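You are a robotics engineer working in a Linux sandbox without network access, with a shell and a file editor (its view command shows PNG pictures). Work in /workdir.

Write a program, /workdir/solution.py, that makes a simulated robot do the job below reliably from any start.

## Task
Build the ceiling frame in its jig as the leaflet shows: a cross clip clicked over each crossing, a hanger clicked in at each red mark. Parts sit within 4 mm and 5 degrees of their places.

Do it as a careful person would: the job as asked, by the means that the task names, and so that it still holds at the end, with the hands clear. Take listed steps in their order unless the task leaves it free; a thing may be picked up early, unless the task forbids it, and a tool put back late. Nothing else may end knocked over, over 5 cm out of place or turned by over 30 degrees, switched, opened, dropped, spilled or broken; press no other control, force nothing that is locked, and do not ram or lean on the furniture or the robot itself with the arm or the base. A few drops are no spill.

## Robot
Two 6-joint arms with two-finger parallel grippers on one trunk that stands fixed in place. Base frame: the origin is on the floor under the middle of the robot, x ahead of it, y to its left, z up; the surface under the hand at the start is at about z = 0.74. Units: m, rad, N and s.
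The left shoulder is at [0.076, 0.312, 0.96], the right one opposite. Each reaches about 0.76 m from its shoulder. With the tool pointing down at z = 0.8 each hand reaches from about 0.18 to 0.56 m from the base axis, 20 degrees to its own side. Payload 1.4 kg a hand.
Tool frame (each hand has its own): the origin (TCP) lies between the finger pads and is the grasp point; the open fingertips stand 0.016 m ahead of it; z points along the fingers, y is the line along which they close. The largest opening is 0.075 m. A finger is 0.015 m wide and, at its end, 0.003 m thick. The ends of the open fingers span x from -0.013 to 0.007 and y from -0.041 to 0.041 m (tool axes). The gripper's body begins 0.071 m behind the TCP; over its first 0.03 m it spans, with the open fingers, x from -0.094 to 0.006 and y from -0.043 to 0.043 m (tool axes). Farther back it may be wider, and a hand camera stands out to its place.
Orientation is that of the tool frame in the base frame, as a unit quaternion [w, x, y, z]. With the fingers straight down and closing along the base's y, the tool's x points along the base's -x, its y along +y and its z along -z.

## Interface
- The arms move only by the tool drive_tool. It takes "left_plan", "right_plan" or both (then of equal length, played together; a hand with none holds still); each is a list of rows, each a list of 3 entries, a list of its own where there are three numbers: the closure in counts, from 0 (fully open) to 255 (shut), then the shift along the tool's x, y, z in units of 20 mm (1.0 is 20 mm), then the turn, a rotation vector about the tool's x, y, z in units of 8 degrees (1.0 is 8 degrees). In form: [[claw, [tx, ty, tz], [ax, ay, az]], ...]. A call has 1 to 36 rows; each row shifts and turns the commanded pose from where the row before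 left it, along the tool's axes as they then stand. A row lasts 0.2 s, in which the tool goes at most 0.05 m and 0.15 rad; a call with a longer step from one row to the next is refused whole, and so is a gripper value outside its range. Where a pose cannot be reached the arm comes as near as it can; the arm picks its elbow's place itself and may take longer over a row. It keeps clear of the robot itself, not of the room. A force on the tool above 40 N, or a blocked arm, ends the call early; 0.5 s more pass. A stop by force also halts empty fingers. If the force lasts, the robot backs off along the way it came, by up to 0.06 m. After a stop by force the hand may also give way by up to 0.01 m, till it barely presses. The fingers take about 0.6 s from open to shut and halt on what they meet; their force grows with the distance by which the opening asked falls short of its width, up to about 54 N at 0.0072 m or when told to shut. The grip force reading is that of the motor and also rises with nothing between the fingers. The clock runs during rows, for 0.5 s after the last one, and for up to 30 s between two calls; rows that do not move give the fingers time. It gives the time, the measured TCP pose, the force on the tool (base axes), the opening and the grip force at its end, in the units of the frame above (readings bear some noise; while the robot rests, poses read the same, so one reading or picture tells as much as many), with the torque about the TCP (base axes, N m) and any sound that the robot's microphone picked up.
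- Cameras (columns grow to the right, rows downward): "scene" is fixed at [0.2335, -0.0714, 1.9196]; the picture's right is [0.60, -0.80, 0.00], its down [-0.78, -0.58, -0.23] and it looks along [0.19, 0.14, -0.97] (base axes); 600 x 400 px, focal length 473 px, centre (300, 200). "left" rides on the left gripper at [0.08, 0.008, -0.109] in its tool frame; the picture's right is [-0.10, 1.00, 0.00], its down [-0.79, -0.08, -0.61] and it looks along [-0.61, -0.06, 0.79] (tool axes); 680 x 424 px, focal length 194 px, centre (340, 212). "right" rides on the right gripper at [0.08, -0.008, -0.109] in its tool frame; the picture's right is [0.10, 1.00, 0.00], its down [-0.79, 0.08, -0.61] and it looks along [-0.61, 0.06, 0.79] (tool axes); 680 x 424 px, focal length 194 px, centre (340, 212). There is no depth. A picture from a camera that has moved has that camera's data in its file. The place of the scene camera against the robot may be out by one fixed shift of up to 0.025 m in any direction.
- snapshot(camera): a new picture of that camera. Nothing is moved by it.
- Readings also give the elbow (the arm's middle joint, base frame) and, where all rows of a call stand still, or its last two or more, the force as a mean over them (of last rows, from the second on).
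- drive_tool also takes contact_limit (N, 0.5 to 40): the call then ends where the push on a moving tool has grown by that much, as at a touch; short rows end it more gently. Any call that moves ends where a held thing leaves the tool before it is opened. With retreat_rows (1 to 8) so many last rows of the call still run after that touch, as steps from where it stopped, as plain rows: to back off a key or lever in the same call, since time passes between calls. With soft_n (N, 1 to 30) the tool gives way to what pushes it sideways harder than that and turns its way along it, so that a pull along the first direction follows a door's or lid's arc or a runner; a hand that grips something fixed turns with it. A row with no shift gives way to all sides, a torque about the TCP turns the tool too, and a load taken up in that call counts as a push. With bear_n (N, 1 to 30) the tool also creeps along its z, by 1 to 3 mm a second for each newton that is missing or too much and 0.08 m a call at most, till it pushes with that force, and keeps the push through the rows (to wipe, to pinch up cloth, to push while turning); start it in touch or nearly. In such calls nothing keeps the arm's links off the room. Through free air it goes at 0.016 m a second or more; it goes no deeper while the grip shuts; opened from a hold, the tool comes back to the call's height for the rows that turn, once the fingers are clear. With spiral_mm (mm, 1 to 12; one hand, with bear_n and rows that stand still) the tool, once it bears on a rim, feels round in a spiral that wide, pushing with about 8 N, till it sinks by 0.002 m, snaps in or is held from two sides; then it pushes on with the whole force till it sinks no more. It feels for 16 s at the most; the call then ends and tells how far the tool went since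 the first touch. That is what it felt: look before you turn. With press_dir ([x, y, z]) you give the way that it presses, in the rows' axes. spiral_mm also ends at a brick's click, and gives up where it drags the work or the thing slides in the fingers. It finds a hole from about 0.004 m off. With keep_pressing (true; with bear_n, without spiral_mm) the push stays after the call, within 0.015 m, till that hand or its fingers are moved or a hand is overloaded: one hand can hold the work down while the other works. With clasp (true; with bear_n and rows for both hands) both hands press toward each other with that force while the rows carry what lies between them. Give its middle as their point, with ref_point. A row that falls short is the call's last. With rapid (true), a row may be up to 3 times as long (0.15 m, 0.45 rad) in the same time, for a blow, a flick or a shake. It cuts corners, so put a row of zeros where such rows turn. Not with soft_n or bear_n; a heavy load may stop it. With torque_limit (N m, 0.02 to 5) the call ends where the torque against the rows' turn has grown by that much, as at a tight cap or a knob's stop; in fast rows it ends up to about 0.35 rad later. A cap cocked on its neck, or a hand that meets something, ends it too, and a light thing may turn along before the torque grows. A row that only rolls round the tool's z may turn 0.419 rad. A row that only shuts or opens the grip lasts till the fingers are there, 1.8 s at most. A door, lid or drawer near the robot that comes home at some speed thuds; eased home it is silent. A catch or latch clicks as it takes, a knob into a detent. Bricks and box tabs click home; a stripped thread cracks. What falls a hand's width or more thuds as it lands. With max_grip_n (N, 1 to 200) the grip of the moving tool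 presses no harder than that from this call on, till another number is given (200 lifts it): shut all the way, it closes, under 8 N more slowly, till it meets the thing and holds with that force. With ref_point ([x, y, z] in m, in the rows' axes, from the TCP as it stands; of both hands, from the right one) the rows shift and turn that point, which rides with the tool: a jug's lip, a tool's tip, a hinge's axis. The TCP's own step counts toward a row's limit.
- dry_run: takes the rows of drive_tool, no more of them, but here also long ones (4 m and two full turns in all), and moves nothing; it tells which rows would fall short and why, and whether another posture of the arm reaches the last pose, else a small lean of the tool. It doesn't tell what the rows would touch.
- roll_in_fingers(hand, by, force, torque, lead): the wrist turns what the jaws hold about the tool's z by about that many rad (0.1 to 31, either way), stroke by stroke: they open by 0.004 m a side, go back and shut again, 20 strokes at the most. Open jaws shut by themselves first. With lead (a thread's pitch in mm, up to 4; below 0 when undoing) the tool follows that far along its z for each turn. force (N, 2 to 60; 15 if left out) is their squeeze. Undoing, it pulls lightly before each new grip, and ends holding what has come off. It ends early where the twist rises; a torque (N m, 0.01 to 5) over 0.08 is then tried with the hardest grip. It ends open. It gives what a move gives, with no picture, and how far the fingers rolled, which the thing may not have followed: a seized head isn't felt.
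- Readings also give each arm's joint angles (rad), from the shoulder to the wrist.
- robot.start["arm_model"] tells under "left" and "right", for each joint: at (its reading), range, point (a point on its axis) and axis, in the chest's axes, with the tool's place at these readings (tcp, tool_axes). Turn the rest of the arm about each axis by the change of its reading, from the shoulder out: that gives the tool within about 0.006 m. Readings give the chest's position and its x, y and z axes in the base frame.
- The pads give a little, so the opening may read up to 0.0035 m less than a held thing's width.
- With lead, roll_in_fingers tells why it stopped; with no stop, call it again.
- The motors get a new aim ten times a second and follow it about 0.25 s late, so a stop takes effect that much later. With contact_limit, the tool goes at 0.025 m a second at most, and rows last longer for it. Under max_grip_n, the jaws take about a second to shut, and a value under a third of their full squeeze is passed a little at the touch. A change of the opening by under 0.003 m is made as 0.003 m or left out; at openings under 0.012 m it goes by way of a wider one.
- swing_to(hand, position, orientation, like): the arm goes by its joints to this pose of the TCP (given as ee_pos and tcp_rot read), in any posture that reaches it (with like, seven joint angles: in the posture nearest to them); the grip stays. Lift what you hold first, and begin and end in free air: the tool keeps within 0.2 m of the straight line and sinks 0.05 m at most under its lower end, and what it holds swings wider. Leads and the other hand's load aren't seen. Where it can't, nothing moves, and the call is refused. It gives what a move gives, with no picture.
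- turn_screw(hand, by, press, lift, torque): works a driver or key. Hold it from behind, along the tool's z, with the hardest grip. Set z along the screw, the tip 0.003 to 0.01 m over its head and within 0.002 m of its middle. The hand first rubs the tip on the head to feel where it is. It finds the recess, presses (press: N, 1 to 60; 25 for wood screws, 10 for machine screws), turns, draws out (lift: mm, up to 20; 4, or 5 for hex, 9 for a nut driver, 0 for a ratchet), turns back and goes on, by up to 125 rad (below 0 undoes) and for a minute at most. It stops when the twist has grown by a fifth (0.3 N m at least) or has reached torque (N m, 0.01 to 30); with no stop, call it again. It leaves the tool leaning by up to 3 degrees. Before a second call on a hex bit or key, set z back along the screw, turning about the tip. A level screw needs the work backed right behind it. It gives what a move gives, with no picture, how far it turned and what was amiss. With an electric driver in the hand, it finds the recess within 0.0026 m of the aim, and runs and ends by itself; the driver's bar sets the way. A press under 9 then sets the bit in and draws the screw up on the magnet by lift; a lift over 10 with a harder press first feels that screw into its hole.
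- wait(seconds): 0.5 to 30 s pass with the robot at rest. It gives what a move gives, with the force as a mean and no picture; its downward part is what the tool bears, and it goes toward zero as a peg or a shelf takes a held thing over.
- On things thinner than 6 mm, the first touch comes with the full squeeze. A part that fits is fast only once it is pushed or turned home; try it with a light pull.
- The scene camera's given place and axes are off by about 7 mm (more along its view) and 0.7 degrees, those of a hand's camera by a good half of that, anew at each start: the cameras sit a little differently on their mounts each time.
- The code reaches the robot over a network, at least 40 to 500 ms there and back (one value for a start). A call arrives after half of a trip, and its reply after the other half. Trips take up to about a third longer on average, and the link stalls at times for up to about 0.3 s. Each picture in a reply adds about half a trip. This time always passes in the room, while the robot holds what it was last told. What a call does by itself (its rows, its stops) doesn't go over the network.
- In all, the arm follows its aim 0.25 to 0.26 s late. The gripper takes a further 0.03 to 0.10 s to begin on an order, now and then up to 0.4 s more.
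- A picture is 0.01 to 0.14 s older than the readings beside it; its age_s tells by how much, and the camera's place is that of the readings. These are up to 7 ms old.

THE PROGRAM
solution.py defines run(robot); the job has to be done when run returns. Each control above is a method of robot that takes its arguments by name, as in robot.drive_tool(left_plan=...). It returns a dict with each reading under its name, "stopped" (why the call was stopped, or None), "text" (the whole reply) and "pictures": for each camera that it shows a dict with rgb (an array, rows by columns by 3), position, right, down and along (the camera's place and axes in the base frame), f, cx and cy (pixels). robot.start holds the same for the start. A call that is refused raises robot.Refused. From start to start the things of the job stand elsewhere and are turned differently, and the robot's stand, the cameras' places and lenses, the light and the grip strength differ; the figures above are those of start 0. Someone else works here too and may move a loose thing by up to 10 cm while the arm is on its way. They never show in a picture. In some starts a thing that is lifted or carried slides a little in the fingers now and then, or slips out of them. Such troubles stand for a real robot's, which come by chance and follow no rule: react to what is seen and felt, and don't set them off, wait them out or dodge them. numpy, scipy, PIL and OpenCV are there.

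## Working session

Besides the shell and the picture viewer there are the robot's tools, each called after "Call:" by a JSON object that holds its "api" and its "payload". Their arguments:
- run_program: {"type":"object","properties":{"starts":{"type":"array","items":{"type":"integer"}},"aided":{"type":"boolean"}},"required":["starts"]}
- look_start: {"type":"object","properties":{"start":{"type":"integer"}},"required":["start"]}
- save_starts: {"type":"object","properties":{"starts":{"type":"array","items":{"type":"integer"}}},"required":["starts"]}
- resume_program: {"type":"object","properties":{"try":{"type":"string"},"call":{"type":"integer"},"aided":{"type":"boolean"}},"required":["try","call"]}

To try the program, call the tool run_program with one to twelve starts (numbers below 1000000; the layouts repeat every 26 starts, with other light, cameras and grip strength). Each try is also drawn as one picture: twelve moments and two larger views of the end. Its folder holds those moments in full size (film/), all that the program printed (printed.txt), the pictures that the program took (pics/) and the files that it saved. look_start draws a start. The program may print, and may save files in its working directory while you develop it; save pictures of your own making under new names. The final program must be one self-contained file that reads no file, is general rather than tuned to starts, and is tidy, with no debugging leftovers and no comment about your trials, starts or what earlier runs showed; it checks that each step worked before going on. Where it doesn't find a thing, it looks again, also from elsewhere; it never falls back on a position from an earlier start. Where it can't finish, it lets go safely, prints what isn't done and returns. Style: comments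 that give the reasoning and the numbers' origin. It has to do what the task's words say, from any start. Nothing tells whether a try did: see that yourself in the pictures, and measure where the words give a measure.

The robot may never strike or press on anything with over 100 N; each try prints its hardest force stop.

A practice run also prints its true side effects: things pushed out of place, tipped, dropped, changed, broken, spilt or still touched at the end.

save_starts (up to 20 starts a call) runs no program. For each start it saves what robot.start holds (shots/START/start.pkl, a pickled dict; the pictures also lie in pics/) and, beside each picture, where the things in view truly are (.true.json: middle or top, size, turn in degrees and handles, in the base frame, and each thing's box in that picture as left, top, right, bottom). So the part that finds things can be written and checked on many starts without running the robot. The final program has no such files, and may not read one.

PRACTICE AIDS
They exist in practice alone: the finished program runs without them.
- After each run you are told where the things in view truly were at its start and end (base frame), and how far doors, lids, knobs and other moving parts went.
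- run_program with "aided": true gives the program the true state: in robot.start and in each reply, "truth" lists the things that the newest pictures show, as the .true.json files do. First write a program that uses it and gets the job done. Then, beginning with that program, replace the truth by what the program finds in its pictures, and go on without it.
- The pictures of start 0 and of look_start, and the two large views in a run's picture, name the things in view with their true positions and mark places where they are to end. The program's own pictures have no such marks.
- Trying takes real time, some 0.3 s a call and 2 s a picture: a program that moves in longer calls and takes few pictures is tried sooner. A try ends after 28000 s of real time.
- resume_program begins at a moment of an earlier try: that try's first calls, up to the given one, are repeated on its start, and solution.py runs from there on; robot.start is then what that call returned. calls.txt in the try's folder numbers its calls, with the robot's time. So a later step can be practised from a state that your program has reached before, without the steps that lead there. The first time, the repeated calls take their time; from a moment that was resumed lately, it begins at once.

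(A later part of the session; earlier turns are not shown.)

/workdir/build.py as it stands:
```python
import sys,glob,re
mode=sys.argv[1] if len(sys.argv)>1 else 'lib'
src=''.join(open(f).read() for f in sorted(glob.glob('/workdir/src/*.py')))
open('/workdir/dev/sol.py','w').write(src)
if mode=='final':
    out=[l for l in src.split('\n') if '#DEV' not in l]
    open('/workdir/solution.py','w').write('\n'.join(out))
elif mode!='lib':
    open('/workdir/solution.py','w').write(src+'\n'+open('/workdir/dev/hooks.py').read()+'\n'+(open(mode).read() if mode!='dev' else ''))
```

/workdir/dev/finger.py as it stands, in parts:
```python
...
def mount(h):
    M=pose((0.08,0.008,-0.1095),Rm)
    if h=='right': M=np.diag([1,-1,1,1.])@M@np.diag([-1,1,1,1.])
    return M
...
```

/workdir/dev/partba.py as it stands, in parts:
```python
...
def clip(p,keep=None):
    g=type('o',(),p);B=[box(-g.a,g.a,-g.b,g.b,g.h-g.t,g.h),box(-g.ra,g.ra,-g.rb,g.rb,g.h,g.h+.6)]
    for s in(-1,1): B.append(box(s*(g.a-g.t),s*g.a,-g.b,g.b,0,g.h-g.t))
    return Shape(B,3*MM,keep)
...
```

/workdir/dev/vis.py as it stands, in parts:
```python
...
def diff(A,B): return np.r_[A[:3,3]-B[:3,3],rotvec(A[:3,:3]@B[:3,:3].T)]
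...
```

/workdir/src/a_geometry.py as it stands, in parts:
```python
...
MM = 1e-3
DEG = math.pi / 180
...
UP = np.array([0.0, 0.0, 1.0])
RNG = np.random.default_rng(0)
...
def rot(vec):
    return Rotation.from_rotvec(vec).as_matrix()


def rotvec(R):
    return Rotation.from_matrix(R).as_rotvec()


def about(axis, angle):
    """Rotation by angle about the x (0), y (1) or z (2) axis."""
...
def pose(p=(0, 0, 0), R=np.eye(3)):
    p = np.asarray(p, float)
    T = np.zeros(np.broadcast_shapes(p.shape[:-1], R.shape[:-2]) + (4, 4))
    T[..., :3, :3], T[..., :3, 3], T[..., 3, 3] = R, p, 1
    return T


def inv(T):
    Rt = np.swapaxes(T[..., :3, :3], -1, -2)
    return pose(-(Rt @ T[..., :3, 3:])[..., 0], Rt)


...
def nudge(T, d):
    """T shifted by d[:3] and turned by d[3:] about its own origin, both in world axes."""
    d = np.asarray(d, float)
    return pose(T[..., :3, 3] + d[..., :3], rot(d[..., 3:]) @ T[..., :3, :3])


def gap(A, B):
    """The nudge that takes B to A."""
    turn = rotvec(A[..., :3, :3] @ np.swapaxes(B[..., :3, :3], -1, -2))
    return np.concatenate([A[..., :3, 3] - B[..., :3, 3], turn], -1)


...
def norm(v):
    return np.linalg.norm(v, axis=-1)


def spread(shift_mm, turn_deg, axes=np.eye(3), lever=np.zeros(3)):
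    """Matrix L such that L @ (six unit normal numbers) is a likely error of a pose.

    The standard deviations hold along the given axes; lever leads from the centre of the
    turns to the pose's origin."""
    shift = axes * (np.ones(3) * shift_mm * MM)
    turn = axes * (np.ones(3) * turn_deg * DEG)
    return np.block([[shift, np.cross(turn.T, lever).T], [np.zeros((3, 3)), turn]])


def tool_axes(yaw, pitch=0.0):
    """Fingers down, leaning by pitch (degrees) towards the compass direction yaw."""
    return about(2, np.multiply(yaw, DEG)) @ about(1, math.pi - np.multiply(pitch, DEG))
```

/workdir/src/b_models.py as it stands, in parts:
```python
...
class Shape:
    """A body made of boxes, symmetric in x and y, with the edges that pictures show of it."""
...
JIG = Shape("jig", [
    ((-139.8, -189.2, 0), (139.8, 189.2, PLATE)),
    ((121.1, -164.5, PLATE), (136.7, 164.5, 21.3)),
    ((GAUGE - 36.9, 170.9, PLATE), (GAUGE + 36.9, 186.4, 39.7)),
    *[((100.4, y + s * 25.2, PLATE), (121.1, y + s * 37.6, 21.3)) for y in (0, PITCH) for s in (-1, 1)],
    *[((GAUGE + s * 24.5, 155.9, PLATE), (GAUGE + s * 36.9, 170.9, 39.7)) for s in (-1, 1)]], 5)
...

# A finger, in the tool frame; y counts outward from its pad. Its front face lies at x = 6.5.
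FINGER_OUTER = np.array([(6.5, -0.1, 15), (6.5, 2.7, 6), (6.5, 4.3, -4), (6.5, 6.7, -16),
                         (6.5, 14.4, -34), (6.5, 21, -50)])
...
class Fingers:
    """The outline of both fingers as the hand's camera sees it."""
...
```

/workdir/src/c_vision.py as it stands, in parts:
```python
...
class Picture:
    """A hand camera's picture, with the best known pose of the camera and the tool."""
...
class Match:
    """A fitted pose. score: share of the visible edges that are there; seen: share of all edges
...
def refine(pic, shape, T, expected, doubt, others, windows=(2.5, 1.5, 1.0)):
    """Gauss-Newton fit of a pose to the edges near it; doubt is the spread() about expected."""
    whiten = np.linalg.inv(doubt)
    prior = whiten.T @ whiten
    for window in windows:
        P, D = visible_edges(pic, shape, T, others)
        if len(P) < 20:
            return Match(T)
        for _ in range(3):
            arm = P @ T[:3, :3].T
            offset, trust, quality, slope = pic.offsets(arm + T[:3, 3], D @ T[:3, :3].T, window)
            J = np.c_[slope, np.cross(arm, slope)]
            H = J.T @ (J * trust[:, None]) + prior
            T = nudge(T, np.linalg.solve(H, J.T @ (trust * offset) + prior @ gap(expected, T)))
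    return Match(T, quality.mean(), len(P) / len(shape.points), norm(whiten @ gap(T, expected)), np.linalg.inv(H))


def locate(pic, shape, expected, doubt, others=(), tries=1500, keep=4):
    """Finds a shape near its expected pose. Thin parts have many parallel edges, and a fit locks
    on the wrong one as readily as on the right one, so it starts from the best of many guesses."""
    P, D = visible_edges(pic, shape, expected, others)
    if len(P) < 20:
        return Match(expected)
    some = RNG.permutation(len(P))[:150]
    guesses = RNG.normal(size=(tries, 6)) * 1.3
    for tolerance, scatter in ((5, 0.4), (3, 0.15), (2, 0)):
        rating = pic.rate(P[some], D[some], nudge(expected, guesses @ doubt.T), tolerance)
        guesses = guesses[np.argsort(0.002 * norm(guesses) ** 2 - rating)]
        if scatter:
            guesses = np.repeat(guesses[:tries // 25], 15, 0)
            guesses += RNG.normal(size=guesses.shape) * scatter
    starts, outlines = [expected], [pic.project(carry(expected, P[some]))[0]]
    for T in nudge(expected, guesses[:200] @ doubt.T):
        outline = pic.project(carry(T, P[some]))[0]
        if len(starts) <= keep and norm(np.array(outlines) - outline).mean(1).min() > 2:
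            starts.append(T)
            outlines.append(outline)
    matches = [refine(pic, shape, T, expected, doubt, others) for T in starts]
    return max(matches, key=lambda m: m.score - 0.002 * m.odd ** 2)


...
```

View /workdir/v/a.png

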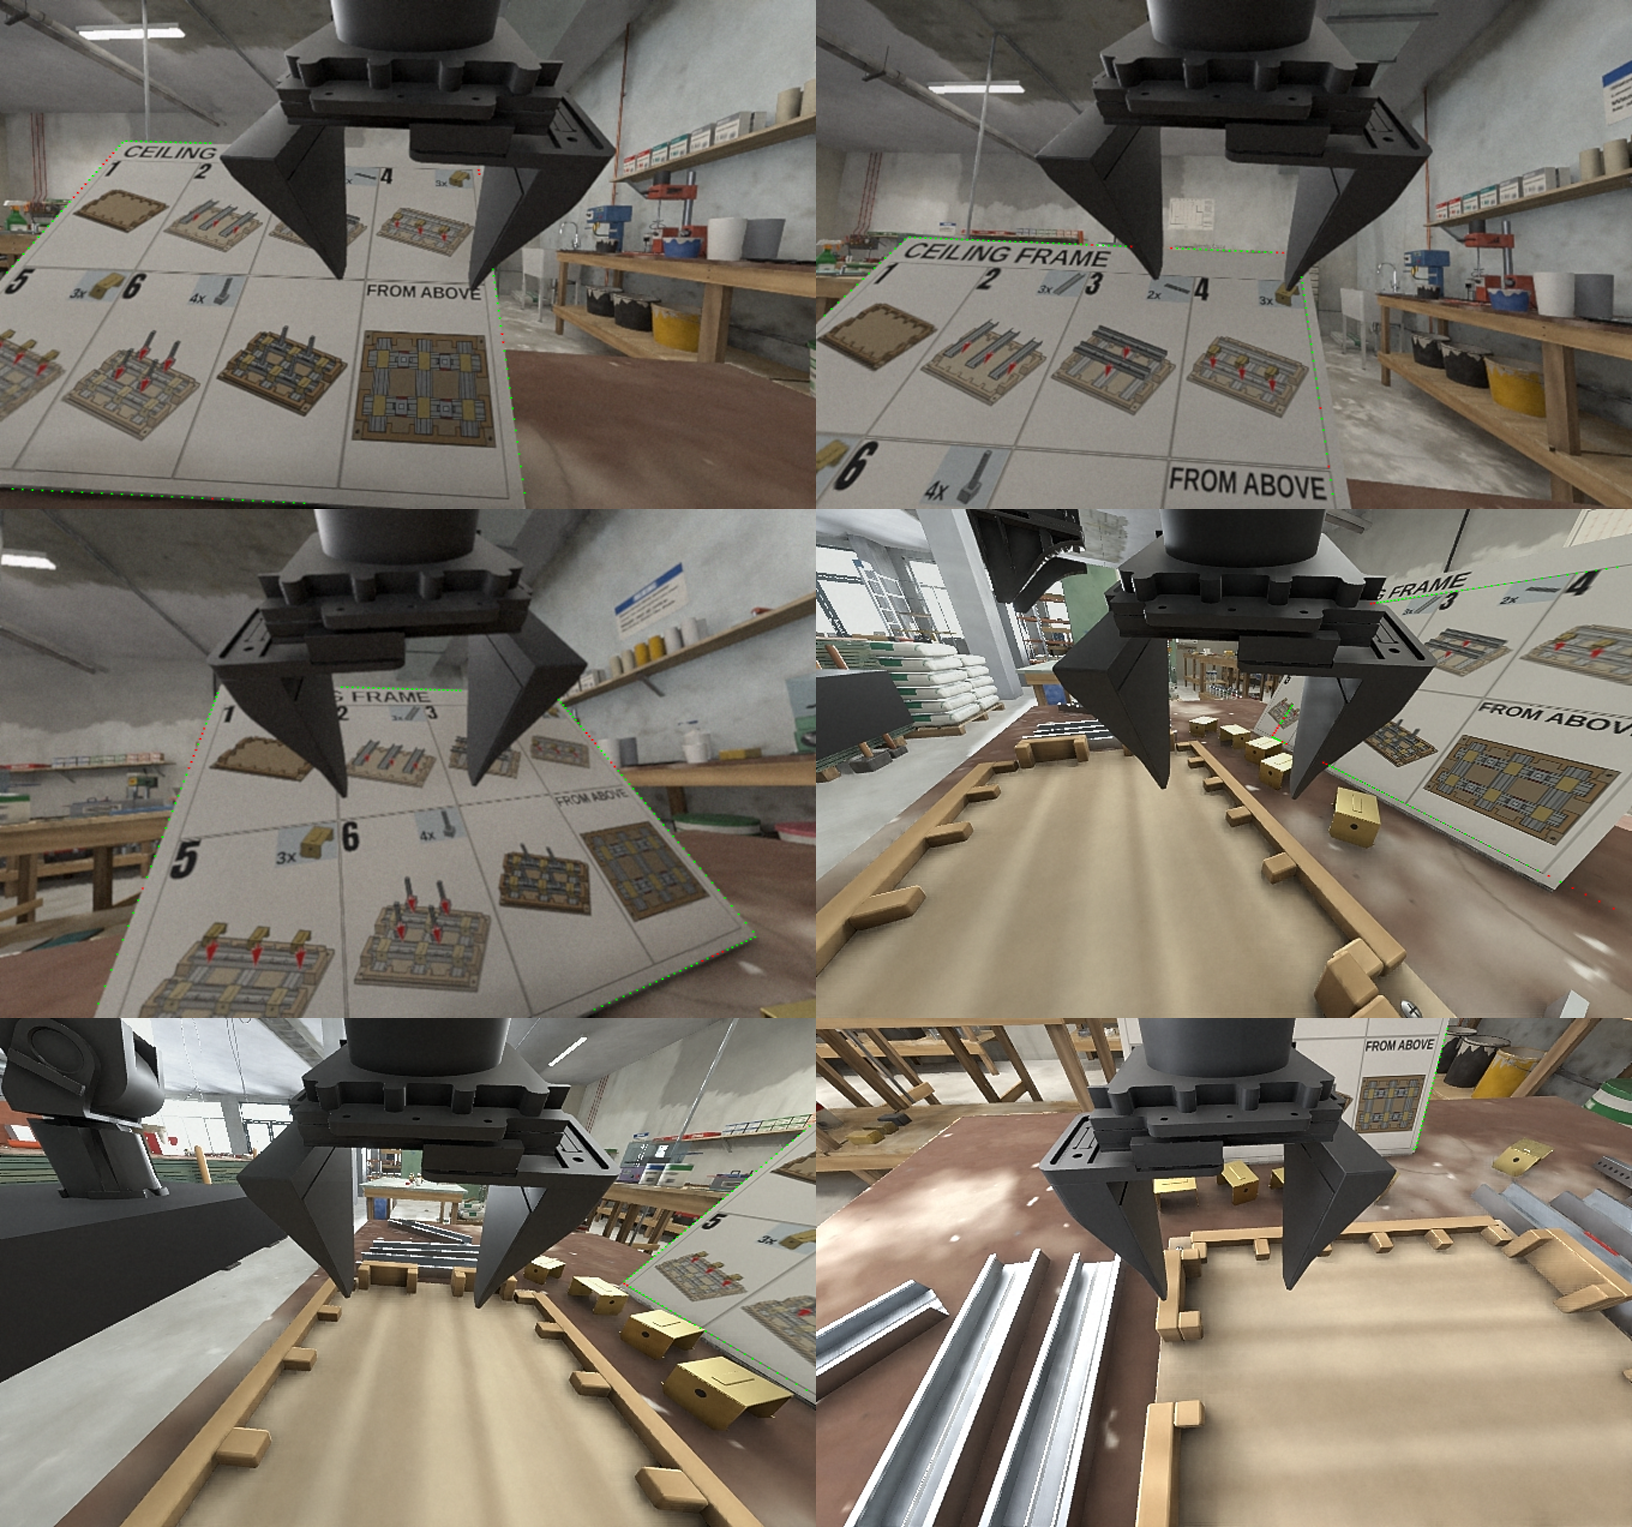

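```bash
cd /workdir && python - <<'E'
import re
s=open('src/a_geometry.py').read()
a=s.index('def spread');b=s.index('def tool_axes')
s=s[:a]+'''def skew(v):
    return np.cross(np.eye(3), v)


def spread(shift_mm, turn_deg, axes=np.eye(3)):
    """Covariance of a pose's error (a nudge), from standard deviations along the given axes."""
    L = np.zeros((6, 6))
    L[:3, :3], L[3:, 3:] = axes * np.multiply(shift_mm, MM), axes * np.multiply(turn_deg, DEG)
    return L @ L.T


def levered(covariance, lever):
    """The same error, as it shows at a point that lies lever away."""
    A = np.eye(6)
    A[:3, 3:] = -skew(lever)
    return A @ covariance @ A.T


'''+s[b:]
open('src/a_geometry.py','w').write(s)
s=open('src/c_vision.py').read()
s=s.replace('''    whiten = np.linalg.inv(doubt)
    prior = whiten.T @ whiten
''','''    prior = np.linalg.inv(doubt)
''').replace('''    return Match(T, quality.mean(), len(P) / len(shape.points), norm(whiten @ gap(T, expected)), np.linalg.inv(H))
''','''    off = gap(T, expected)
    return Match(T, quality.mean(), len(P) / len(shape.points), math.sqrt(off @ prior @ off), np.linalg.inv(H))
''').replace('''    guesses = RNG.normal(size=(tries, 6)) * 1.3
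''','''    scale = np.linalg.cholesky(doubt).T
    guesses = RNG.normal(size=(tries, 6)) * 1.3
''').replace('guesses @ doubt.T','guesses @ scale').replace('guesses[:200] @ doubt.T','guesses[:200] @ scale')
open('src/c_vision.py','w').write(s)
s=open('src/b_models.py').read()
s=s.replace('''
# A finger, in the tool''','''# The leaflet's board, with z out of its face and x up along it. It leans back by 30 degrees.
LEAFLET = Shape("leaflet", [((-150, -210, -60), (150, 210, 0))], 6,
                [((-150, 210, 0), (150, 210, 0)), ((150, -210, 0), (150, 210, 0))])
LEAFLET_ON_FOOT = pose(R=about(1, -60 * DEG)) @ pose((0.15, 0, 0))
# The beam that carries the arms, and their two posts.
TRUNK = Shape("trunk", [((-75, -520, 770), (75, 520, 855)), ((-45, 255, 855), (45, 345, 1000))], 100)
TRUNK_POSE = pose((0.06, 0, 0))

# A finger, in the tool''')
open('src/b_models.py','w').write(s)
E
cat > src/d_arm.py <<'E'


# ---------------------------------------------------------------------------------------------
# An arm. Lengths and limits are those of robot.start["arm_model"]. The joints are counted as
# azimuth, shoulder, elbow, wrist pitch, wrist yaw (0 when straight) and roll.
# ---------------------------------------------------------------------------------------------

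UPPER, FORE, FORE_OFFSET, WRIST = 0.264, 0.245, 0.06, 0.0739
TCP_FROM_WRIST = np.array([0.044, 0, 0.1664])
LOWEST = np.array([-2.2, -1.0, 0.3, -1.536, -1.536, -2.06])   # below 0.3 the elbow is straight
HIGHEST = np.array([2.2, 2.06, 3.05, 1.536, 1.536, 2.06])
# Room kept to the limits: for the readings' error, and at the elbow for control near full reach.
RESERVE = np.array([0, 0.1, 0.3, 0.12, 0.12, 0.12])


def chain(q):
    """Tool pose, and a point and the axis of each joint, from the foot of the shoulder."""
    q = np.moveaxis(np.asarray(q, float), -1, 0)
    base = about(2, q[0])
    upper, fore, link = (base @ about(1, a) for a in np.cumsum(q[1:4], 0))
    shoulder = base[..., 0] * 0.02
    elbow = shoulder + upper[..., 2] * UPPER
    bend = elbow + fore[..., 2] * FORE - fore[..., 0] * FORE_OFFSET
    wrist = bend + link[..., 2] * WRIST
    R = link @ about(0, q[4]) @ about(2, q[5])
    points = np.stack([0 * shoulder, shoulder, elbow, bend, wrist, wrist], -2)
    axes = np.stack([base[..., 2], *[base[..., 1]] * 3, link[..., 0], R[..., 2]], -2)
    return pose(wrist + R @ TCP_FROM_WRIST, R), points, axes


def unchain(T):
    """Joint angles (elbow up) for tool poses. Out of reach, the elbow comes out straight."""
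    R = T[..., :3, :3]
    wrist = T[..., :3, 3] - R @ TCP_FROM_WRIST
    azimuth = np.arctan2(wrist[..., 1], wrist[..., 0])
    A = about(2, -azimuth) @ R
    lean = np.arctan2(A[..., 0, 2], A[..., 2, 2]) % (2 * math.pi)
    yaw = -np.arcsin(np.clip(A[..., 1, 2], -1, 1))
    roll = np.arctan2(A[..., 1, 0], A[..., 1, 1])
    r = norm(wrist[..., :2]) - 0.02 - WRIST * np.sin(lean)
    z = wrist[..., 2] - WRIST * np.cos(lean)
    fore = math.hypot(FORE, FORE_OFFSET)
    fold = np.arccos(np.clip((r * r + z * z - UPPER ** 2 - fore ** 2) / (2 * UPPER * fore), -1, 1))
    shoulder = np.arctan2(r, z) - np.arctan2(fore * np.sin(fold), UPPER + fore * np.cos(fold))
    elbow = fold + math.atan2(FORE_OFFSET, FORE)
    return np.stack([azimuth, shoulder, elbow, lean - shoulder - elbow, yaw, roll], -1)


def within_limits(q, reserve=1.0):
    return ((q > LOWEST + reserve * RESERVE) & (q < HIGHEST - reserve * RESERVE)).all(-1)


class Arm:
    """Moves one hand and knows where it truly is.

    The readings are out by some degrees. Every sight of the jig tells the true pose of the hand,
    and a model of the errors is fitted to these: a shift of the arm's foot, an offset and a sag
    at each joint, and an offset of the tool."""
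    PRIOR = np.r_[np.array([15, 15, 2]) * MM, np.full(6, 2.5 * DEG), np.array([0.01, 3, 3, 5, 5, 5]) * DEG,
                  np.full(3, 1 * MM), np.full(3, 0.3 * DEG)]
    FLOOR = spread(0.8, 0.2)      # what the model does not explain

    def __init__(self, link, hand):
        self.link, self.hand = link, hand
        self.side = 1 if hand == "left" else -1
        self.foot = np.array([0.06, 0.3 * self.side, 0.96])
        # The camera's place on the hand as the task gives it, until the fingers tell it better.
        axes = np.array([[-0.0974 * self.side, -0.7873, -0.6089], [0.9952, -0.077 * self.side, -0.0597 * self.side],
                         [0, -0.6118, 0.791]])
        self.mount = pose((0.08, 0.008 * self.side, -0.1095), rot(rotvec(axes)))
        self.errors, self.errors_doubt = np.zeros(len(self.PRIOR)), np.diag(self.PRIOR ** 2)
        self.sightings = []
        self.claw = 0

    # -- readings --

    def reading(self, name):
        return self.link.state[f"{self.hand}_{name}"]

    @property
    def opening(self):
        return self.reading("opening")

    @property
    def read_joints(self):
        w, x, y, z = self.reading("tcp_rot")
        return unchain(pose(self.reading("ee_pos") - self.foot, Rotation.from_quat([x, y, z, w]).as_matrix()))

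    @property
    def joints(self):
        return self.read_joints + self.bend(self.read_joints, self.errors)

    @property
    def tool(self):
        return self.forward(self.joints)

    # -- the model --

    @staticmethod
    def bend(q, errors):
        """True minus read joint angles. The sag goes with the lever that the hand's weight has."""
        T, points, axes = chain(q)
        weight = T[..., None, :3, 3] + (T[..., :3, :3] @ (-0.03, 0, -0.11))[..., None, :]
        return errors[3:9] + errors[9:15] * (np.cross(weight - points, -UP) * axes).sum(-1)

    def forward(self, q, errors=None):
        errors = self.errors if errors is None else errors
        return pose(self.foot + errors[:3]) @ chain(q)[0] @ nudge(np.eye(4), errors[15:])

    def backward(self, T):
        return unchain(pose(-self.foot - self.errors[:3]) @ T @ inv(nudge(np.eye(4), self.errors[15:])))

    def predict(self, read):
        """True tool poses for joint readings, and how they change with the model's numbers."""
        T, *moved = (self.forward(read + self.bend(read, e), e)
                     for e in [self.errors, *(self.errors + 1e-5 * np.eye(len(self.errors)))])
        return T, np.stack([gap(M, T) for M in moved], -1) / 1e-5

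    def doubt(self, point):
        """How uncertain the present view of a thing at this point is."""
        T, J = self.predict(self.read_joints)
        return levered(J @ self.errors_doubt @ J.T + self.FLOOR, point - T[:3, 3])

    def learn(self, true_tool, covariance):
        """Takes in a sighting of the present pose; it replaces an earlier one from much the same."""
        here = self.read_joints
        self.sightings = [s for s in self.sightings if np.abs(s[0] - here).max() > 0.12]
        self.sightings.append((here, true_tool, np.linalg.inv(np.linalg.cholesky(covariance + self.FLOOR))))
        read, seen, whiten = map(np.array, zip(*self.sightings))
        for turn in range(4):
            T, J = self.predict(read)
            miss, J = (whiten @ gap(seen, T)[..., None])[..., 0], whiten @ J
            trust = 1 / np.sqrt(1 + (norm(miss) / 6) ** 2) if turn else np.ones(len(miss))
            miss, J = (miss * trust[:, None]).ravel(), np.concatenate(J * trust[:, None, None])
            self.errors_doubt = np.linalg.inv(J.T @ J + np.diag(self.PRIOR ** -2))
            self.errors = self.errors + self.errors_doubt @ (J.T @ miss - self.errors / self.PRIOR ** 2)

    # -- moving --

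    def send(self, rows, **options):
        """Plays rows (4 x 4 steps in the tool frame); gives the reason if they were cut short."""
        rows = [[self.claw, (S[:3, 3] / 0.02).tolist(), (rotvec(S[:3, :3]) / (8 * DEG)).tolist()] for S in rows]
        for k in range(0, len(rows), 36):
            stopped = self.link.drive({f"{self.hand}_plan": rows[k:k + 36], **options})
            if stopped:
                return stopped
        return None

    def follow(self, path, stride=0.04, **options):
        """Goes along a finely spaced path of true joint angles that begins at the present ones."""
        read = path - self.bend(path - self.bend(path, self.errors), self.errors)
        T = chain(read)[0]
        steps = gap(T[1:], T[:-1])
        effort = np.maximum(norm(steps[:, :3]) / stride, norm(steps[:, 3:]) / 0.14)
        clock = np.r_[0, np.cumsum(np.maximum(effort, np.abs(np.diff(read, axis=0)).max(1) / 0.2) + 1e-9)]
        marks = np.linspace(0, clock[-1], math.ceil(clock[-1]) + 1)
        if len(marks) > 3:        # half-length rows at both ends soften the start and the stop
            marks = np.sort(np.r_[marks, marks[1] / 2, marks[-1] - marks[1] / 2])
        T = chain(np.stack([np.interp(marks, clock, joint) for joint in read.T], -1))[0]
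        return self.send(inv(T[:-1]) @ T[1:], **options)

    def line(self, goal, stride=0.02, **options):
        """Goes straight to a true tool pose."""
        return self.follow(self.backward(nudge(self.tool, np.outer(np.linspace(0, 1, 9), gap(goal, self.tool)))),
                           stride, **options)

    def settle(self, goal, tolerance=1 * MM, tries=4, **options):
        """The soft joints stop short; each further move adds what is still missing."""
        for _ in range(tries):
            miss = gap(goal, self.tool)
            if norm(miss[:3]) < tolerance and norm(miss[3:]) * 0.12 < tolerance:
                break
            stopped = self.line(goal, **options)
            if stopped:
                return stopped
        return None

    def set_opening(self, width, **options):
        self.claw = int(np.clip(round(255 * (1 - width / 0.075)), 0, 255))
        self.send([np.eye(4)], **options)

    def look(self):
        return Picture(self.link.snapshot(self.hand), self.tool, self.mount, self.opening)


class Link:
    """The robot's calls, with the latest readings and the sounds heard."""

    def __init__(self, robot):
        self.robot, self.state = robot, robot.start

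    def drive(self, arguments):
        self.state = self.robot.drive_tool(**arguments)
        return self.state["stopped"]

    def snapshot(self, camera):
        return self.robot.snapshot(camera=camera)["pictures"][camera]
E
python build.py; cat > dev/t_arm.py <<'E'
from util import *
from finger import mount
L=pickle.load(open('runs/006_start7/log.pkl','rb'))
class R: start=L[0][3]
link=Link(R); arms={h:Arm(link,h) for h in('left','right')}
s=pickle.load(open('shots/7/start.pkl','rb'))
for h,a in arms.items():
    M=a.mount; print(gap(M,mount(h)))
    pic=Picture(s['pictures'][h],np.eye(4),M,0.0749)
    m=locate(pic,Fingers(0.0749),np.eye(4),levered(spread((2.5,2.5,4.5),0.25,M[:3,:3]),-M[:3,3])); a.mount=inv(m.pose)@M
J=pose((0.385,0.175,0.74))
for k,(tag,cam,o,st) in enumerate(L):
    if tag!='jig': continue
    link.state=st; a=arms[cam]; t=time.time()
    pic=Picture(o['pictures'][cam],a.tool,a.mount,a.opening)
    m=locate(pic,JIG,J,a.doubt(J[:3,3]),tries=1500 if len(a.sightings)>1 else 6000)
    true=J@inv(m.pose)@pic.tool; e=gap(true,pic.tool); cov=levered(m.covariance,pic.tool[:3,3]-m.pose[:3,3])
    if m.score>.6:a.learn(true,cov)
    e2=gap(true,a.tool)
    print(k,cam,'%.2f %.2f %.1f'%(m.score,m.seen,m.odd),np.round(np.r_[e[:3]*1000,e[3:]/DEG],1),np.round(np.r_[e2[:3]*1000,e2[3:]/DEG],1),'%.2fs'%(time.time()-t),np.round(a.read_joints-np.array(st[cam+'_joint angles'])[[0,1,3,4,5,6]],3)[1:4])
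for a in arms.values(): print(a.errors[:3]*1000,a.errors[3:15]/DEG,a.errors[15:18]*1000,a.errors[18:]/DEG)
E
python dev/t_arm.py
```

```text
[ 0.  0.  0. -0.  0. -0.]
[0. 0. 0. 0. 0. 0.]
0 left 0.87 0.48 1.0 [-0.7  5.4 -2.3  0.7  2.4  1.9] [ 0. -0.  0.  0.  0.  0.] 0.28s [-0.001  0.002 -0.002]
1 left 0.87 0.28 1.6 [-0.6 -4.5  0.7 -0.1  0.1 -0.2] [-0.3 -0.3  0.2  0.1  0.1 -0.1] 0.14s [-0.002  0.001 -0.   ]
2 left 0.87 0.27 1.4 [-1.2 -1.5 -0.5 -0.   0.   0. ] [-0.3 -0.5 -0.5  0.  -0.   0. ] 0.11s [-0.002  0.001 -0.001]
3 left 0.89 0.26 1.4 [ 0.7 -0.2 -0.3  0.2 -0.2 -0.1] [ 0.3 -0.2 -0.2  0.1 -0.1 -0.1] 0.10s [-0. -0.  0.]
4 left 0.87 0.26 2.2 [ 1.6  2.4 -0.9  0.2 -0.1  0.1] [ 0.4  0.6 -0.9  0.1 -0.   0.1] 0.12s [-0.001  0.001  0.001]
5 left 0.86 0.21 1.2 [ 0.3  0.1 -0.5  0.2 -0.3  0. ] [ 0.   0.  -0.4  0.1 -0.1  0. ] 0.10s [-0.     0.    -0.001]
6 left 0.87 0.32 2.2 [ 0.  -2.3 -0.9 -0.2  0.1 -0.1] [-0.1 -1.  -0.5 -0.1  0.  -0.1] 0.13s [ 0.    -0.001  0.001]
7 left 0.85 0.28 1.1 [-0.5 -0.2  0.3  0.2 -0.1 -0. ] [-0.4 -0.2  0.3  0.2 -0.1 -0. ] 0.11s [-0. -0. -0.]
8 left 0.90 0.32 1.8 [-1.2 -0.9 -0.1 -0.   0.1 -0.2] [-0.8 -0.8 -0.  -0.   0.  -0.1] 0.11s [-0.001  0.001 -0.001]
9 left 0.83 0.45 1.3 [ 0.5 -0.4  0.3 -0.1 -0.2  0.2] [ 0.4 -0.3  0.2 -0.1 -0.1  0.1] 0.11s [ 0.001 -0.001  0.001]
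10 left 0.87 0.19 1.9 [ 0.8 -0.6  0.5 -0.3 -0.2 -0. ] [ 0.4 -0.4  0.4 -0.2 -0.1 -0. ] 0.11s [0. 0. 0.]
17 right 0.89 0.30 0.6 [ 3.3 -7.4 -9.1 -2.1  0.4 -0.6] [ 0.  0.  0. -0. -0. -0.] 0.24s [ 0.002 -0.004  0.002]
18 right 0.89 0.33 3.2 [-2.   2.7 -0.2 -0.   0.1  0.6] [-0.8  0.8  0.  -0.1 -0.   0.3] 0.16s [ 0.    -0.002  0.001]
19 right 0.87 0.28 2.8 [-0.6 -0.8 -3.1 -0.   0.2 -0.4] [ 0.1 -0.4 -1.   0.   0.1 -0.2] 0.12s [ 0.002 -0.002  0.   ]
20 right 0.86 0.33 2.2 [ 1.7  0.7 -0.4 -0.   0.3 -0.4] [ 0.7  0.1 -0.3 -0.   0.1 -0.2] 0.13s [-0.    -0.001 -0.   ]
21 right 0.88 0.24 3.5 [-1.9  0.7  2.3  0.2 -0.2  0.4] [-0.8  0.3  1.9  0.  -0.1  0.3] 0.12s [ 0.002 -0.005  0.003]
22 right 0.89 0.28 3.8 [ 1.  -0.8 -3.  -0.5 -0.1 -0. ] [ 0.7 -0.5 -1.8 -0.4 -0.1 -0. ] 0.13s [-0.002  0.003 -0.001]
[12.8295  1.439  -1.7844] [-0.0652 -0.8291  0.8278  1.4488 -0.1476 -1.7753  0.      0.9531  2.9778  0.2379  2.6583 -0.0042] [ 0.7834 -0.2796  0.0199] [ 0.1469  0.073  -0.0062]
[ 5.2509 -0.1386 -0.3212] [ 0.1054  1.1515  1.0872  0.4     1.0226  0.2986  0.     -0.8464 -1.9507  1.68    2.8072 -0.0128] [ 1.6491  0.5031 -0.1961] [-0.066   0.1582 -0.0305]
```

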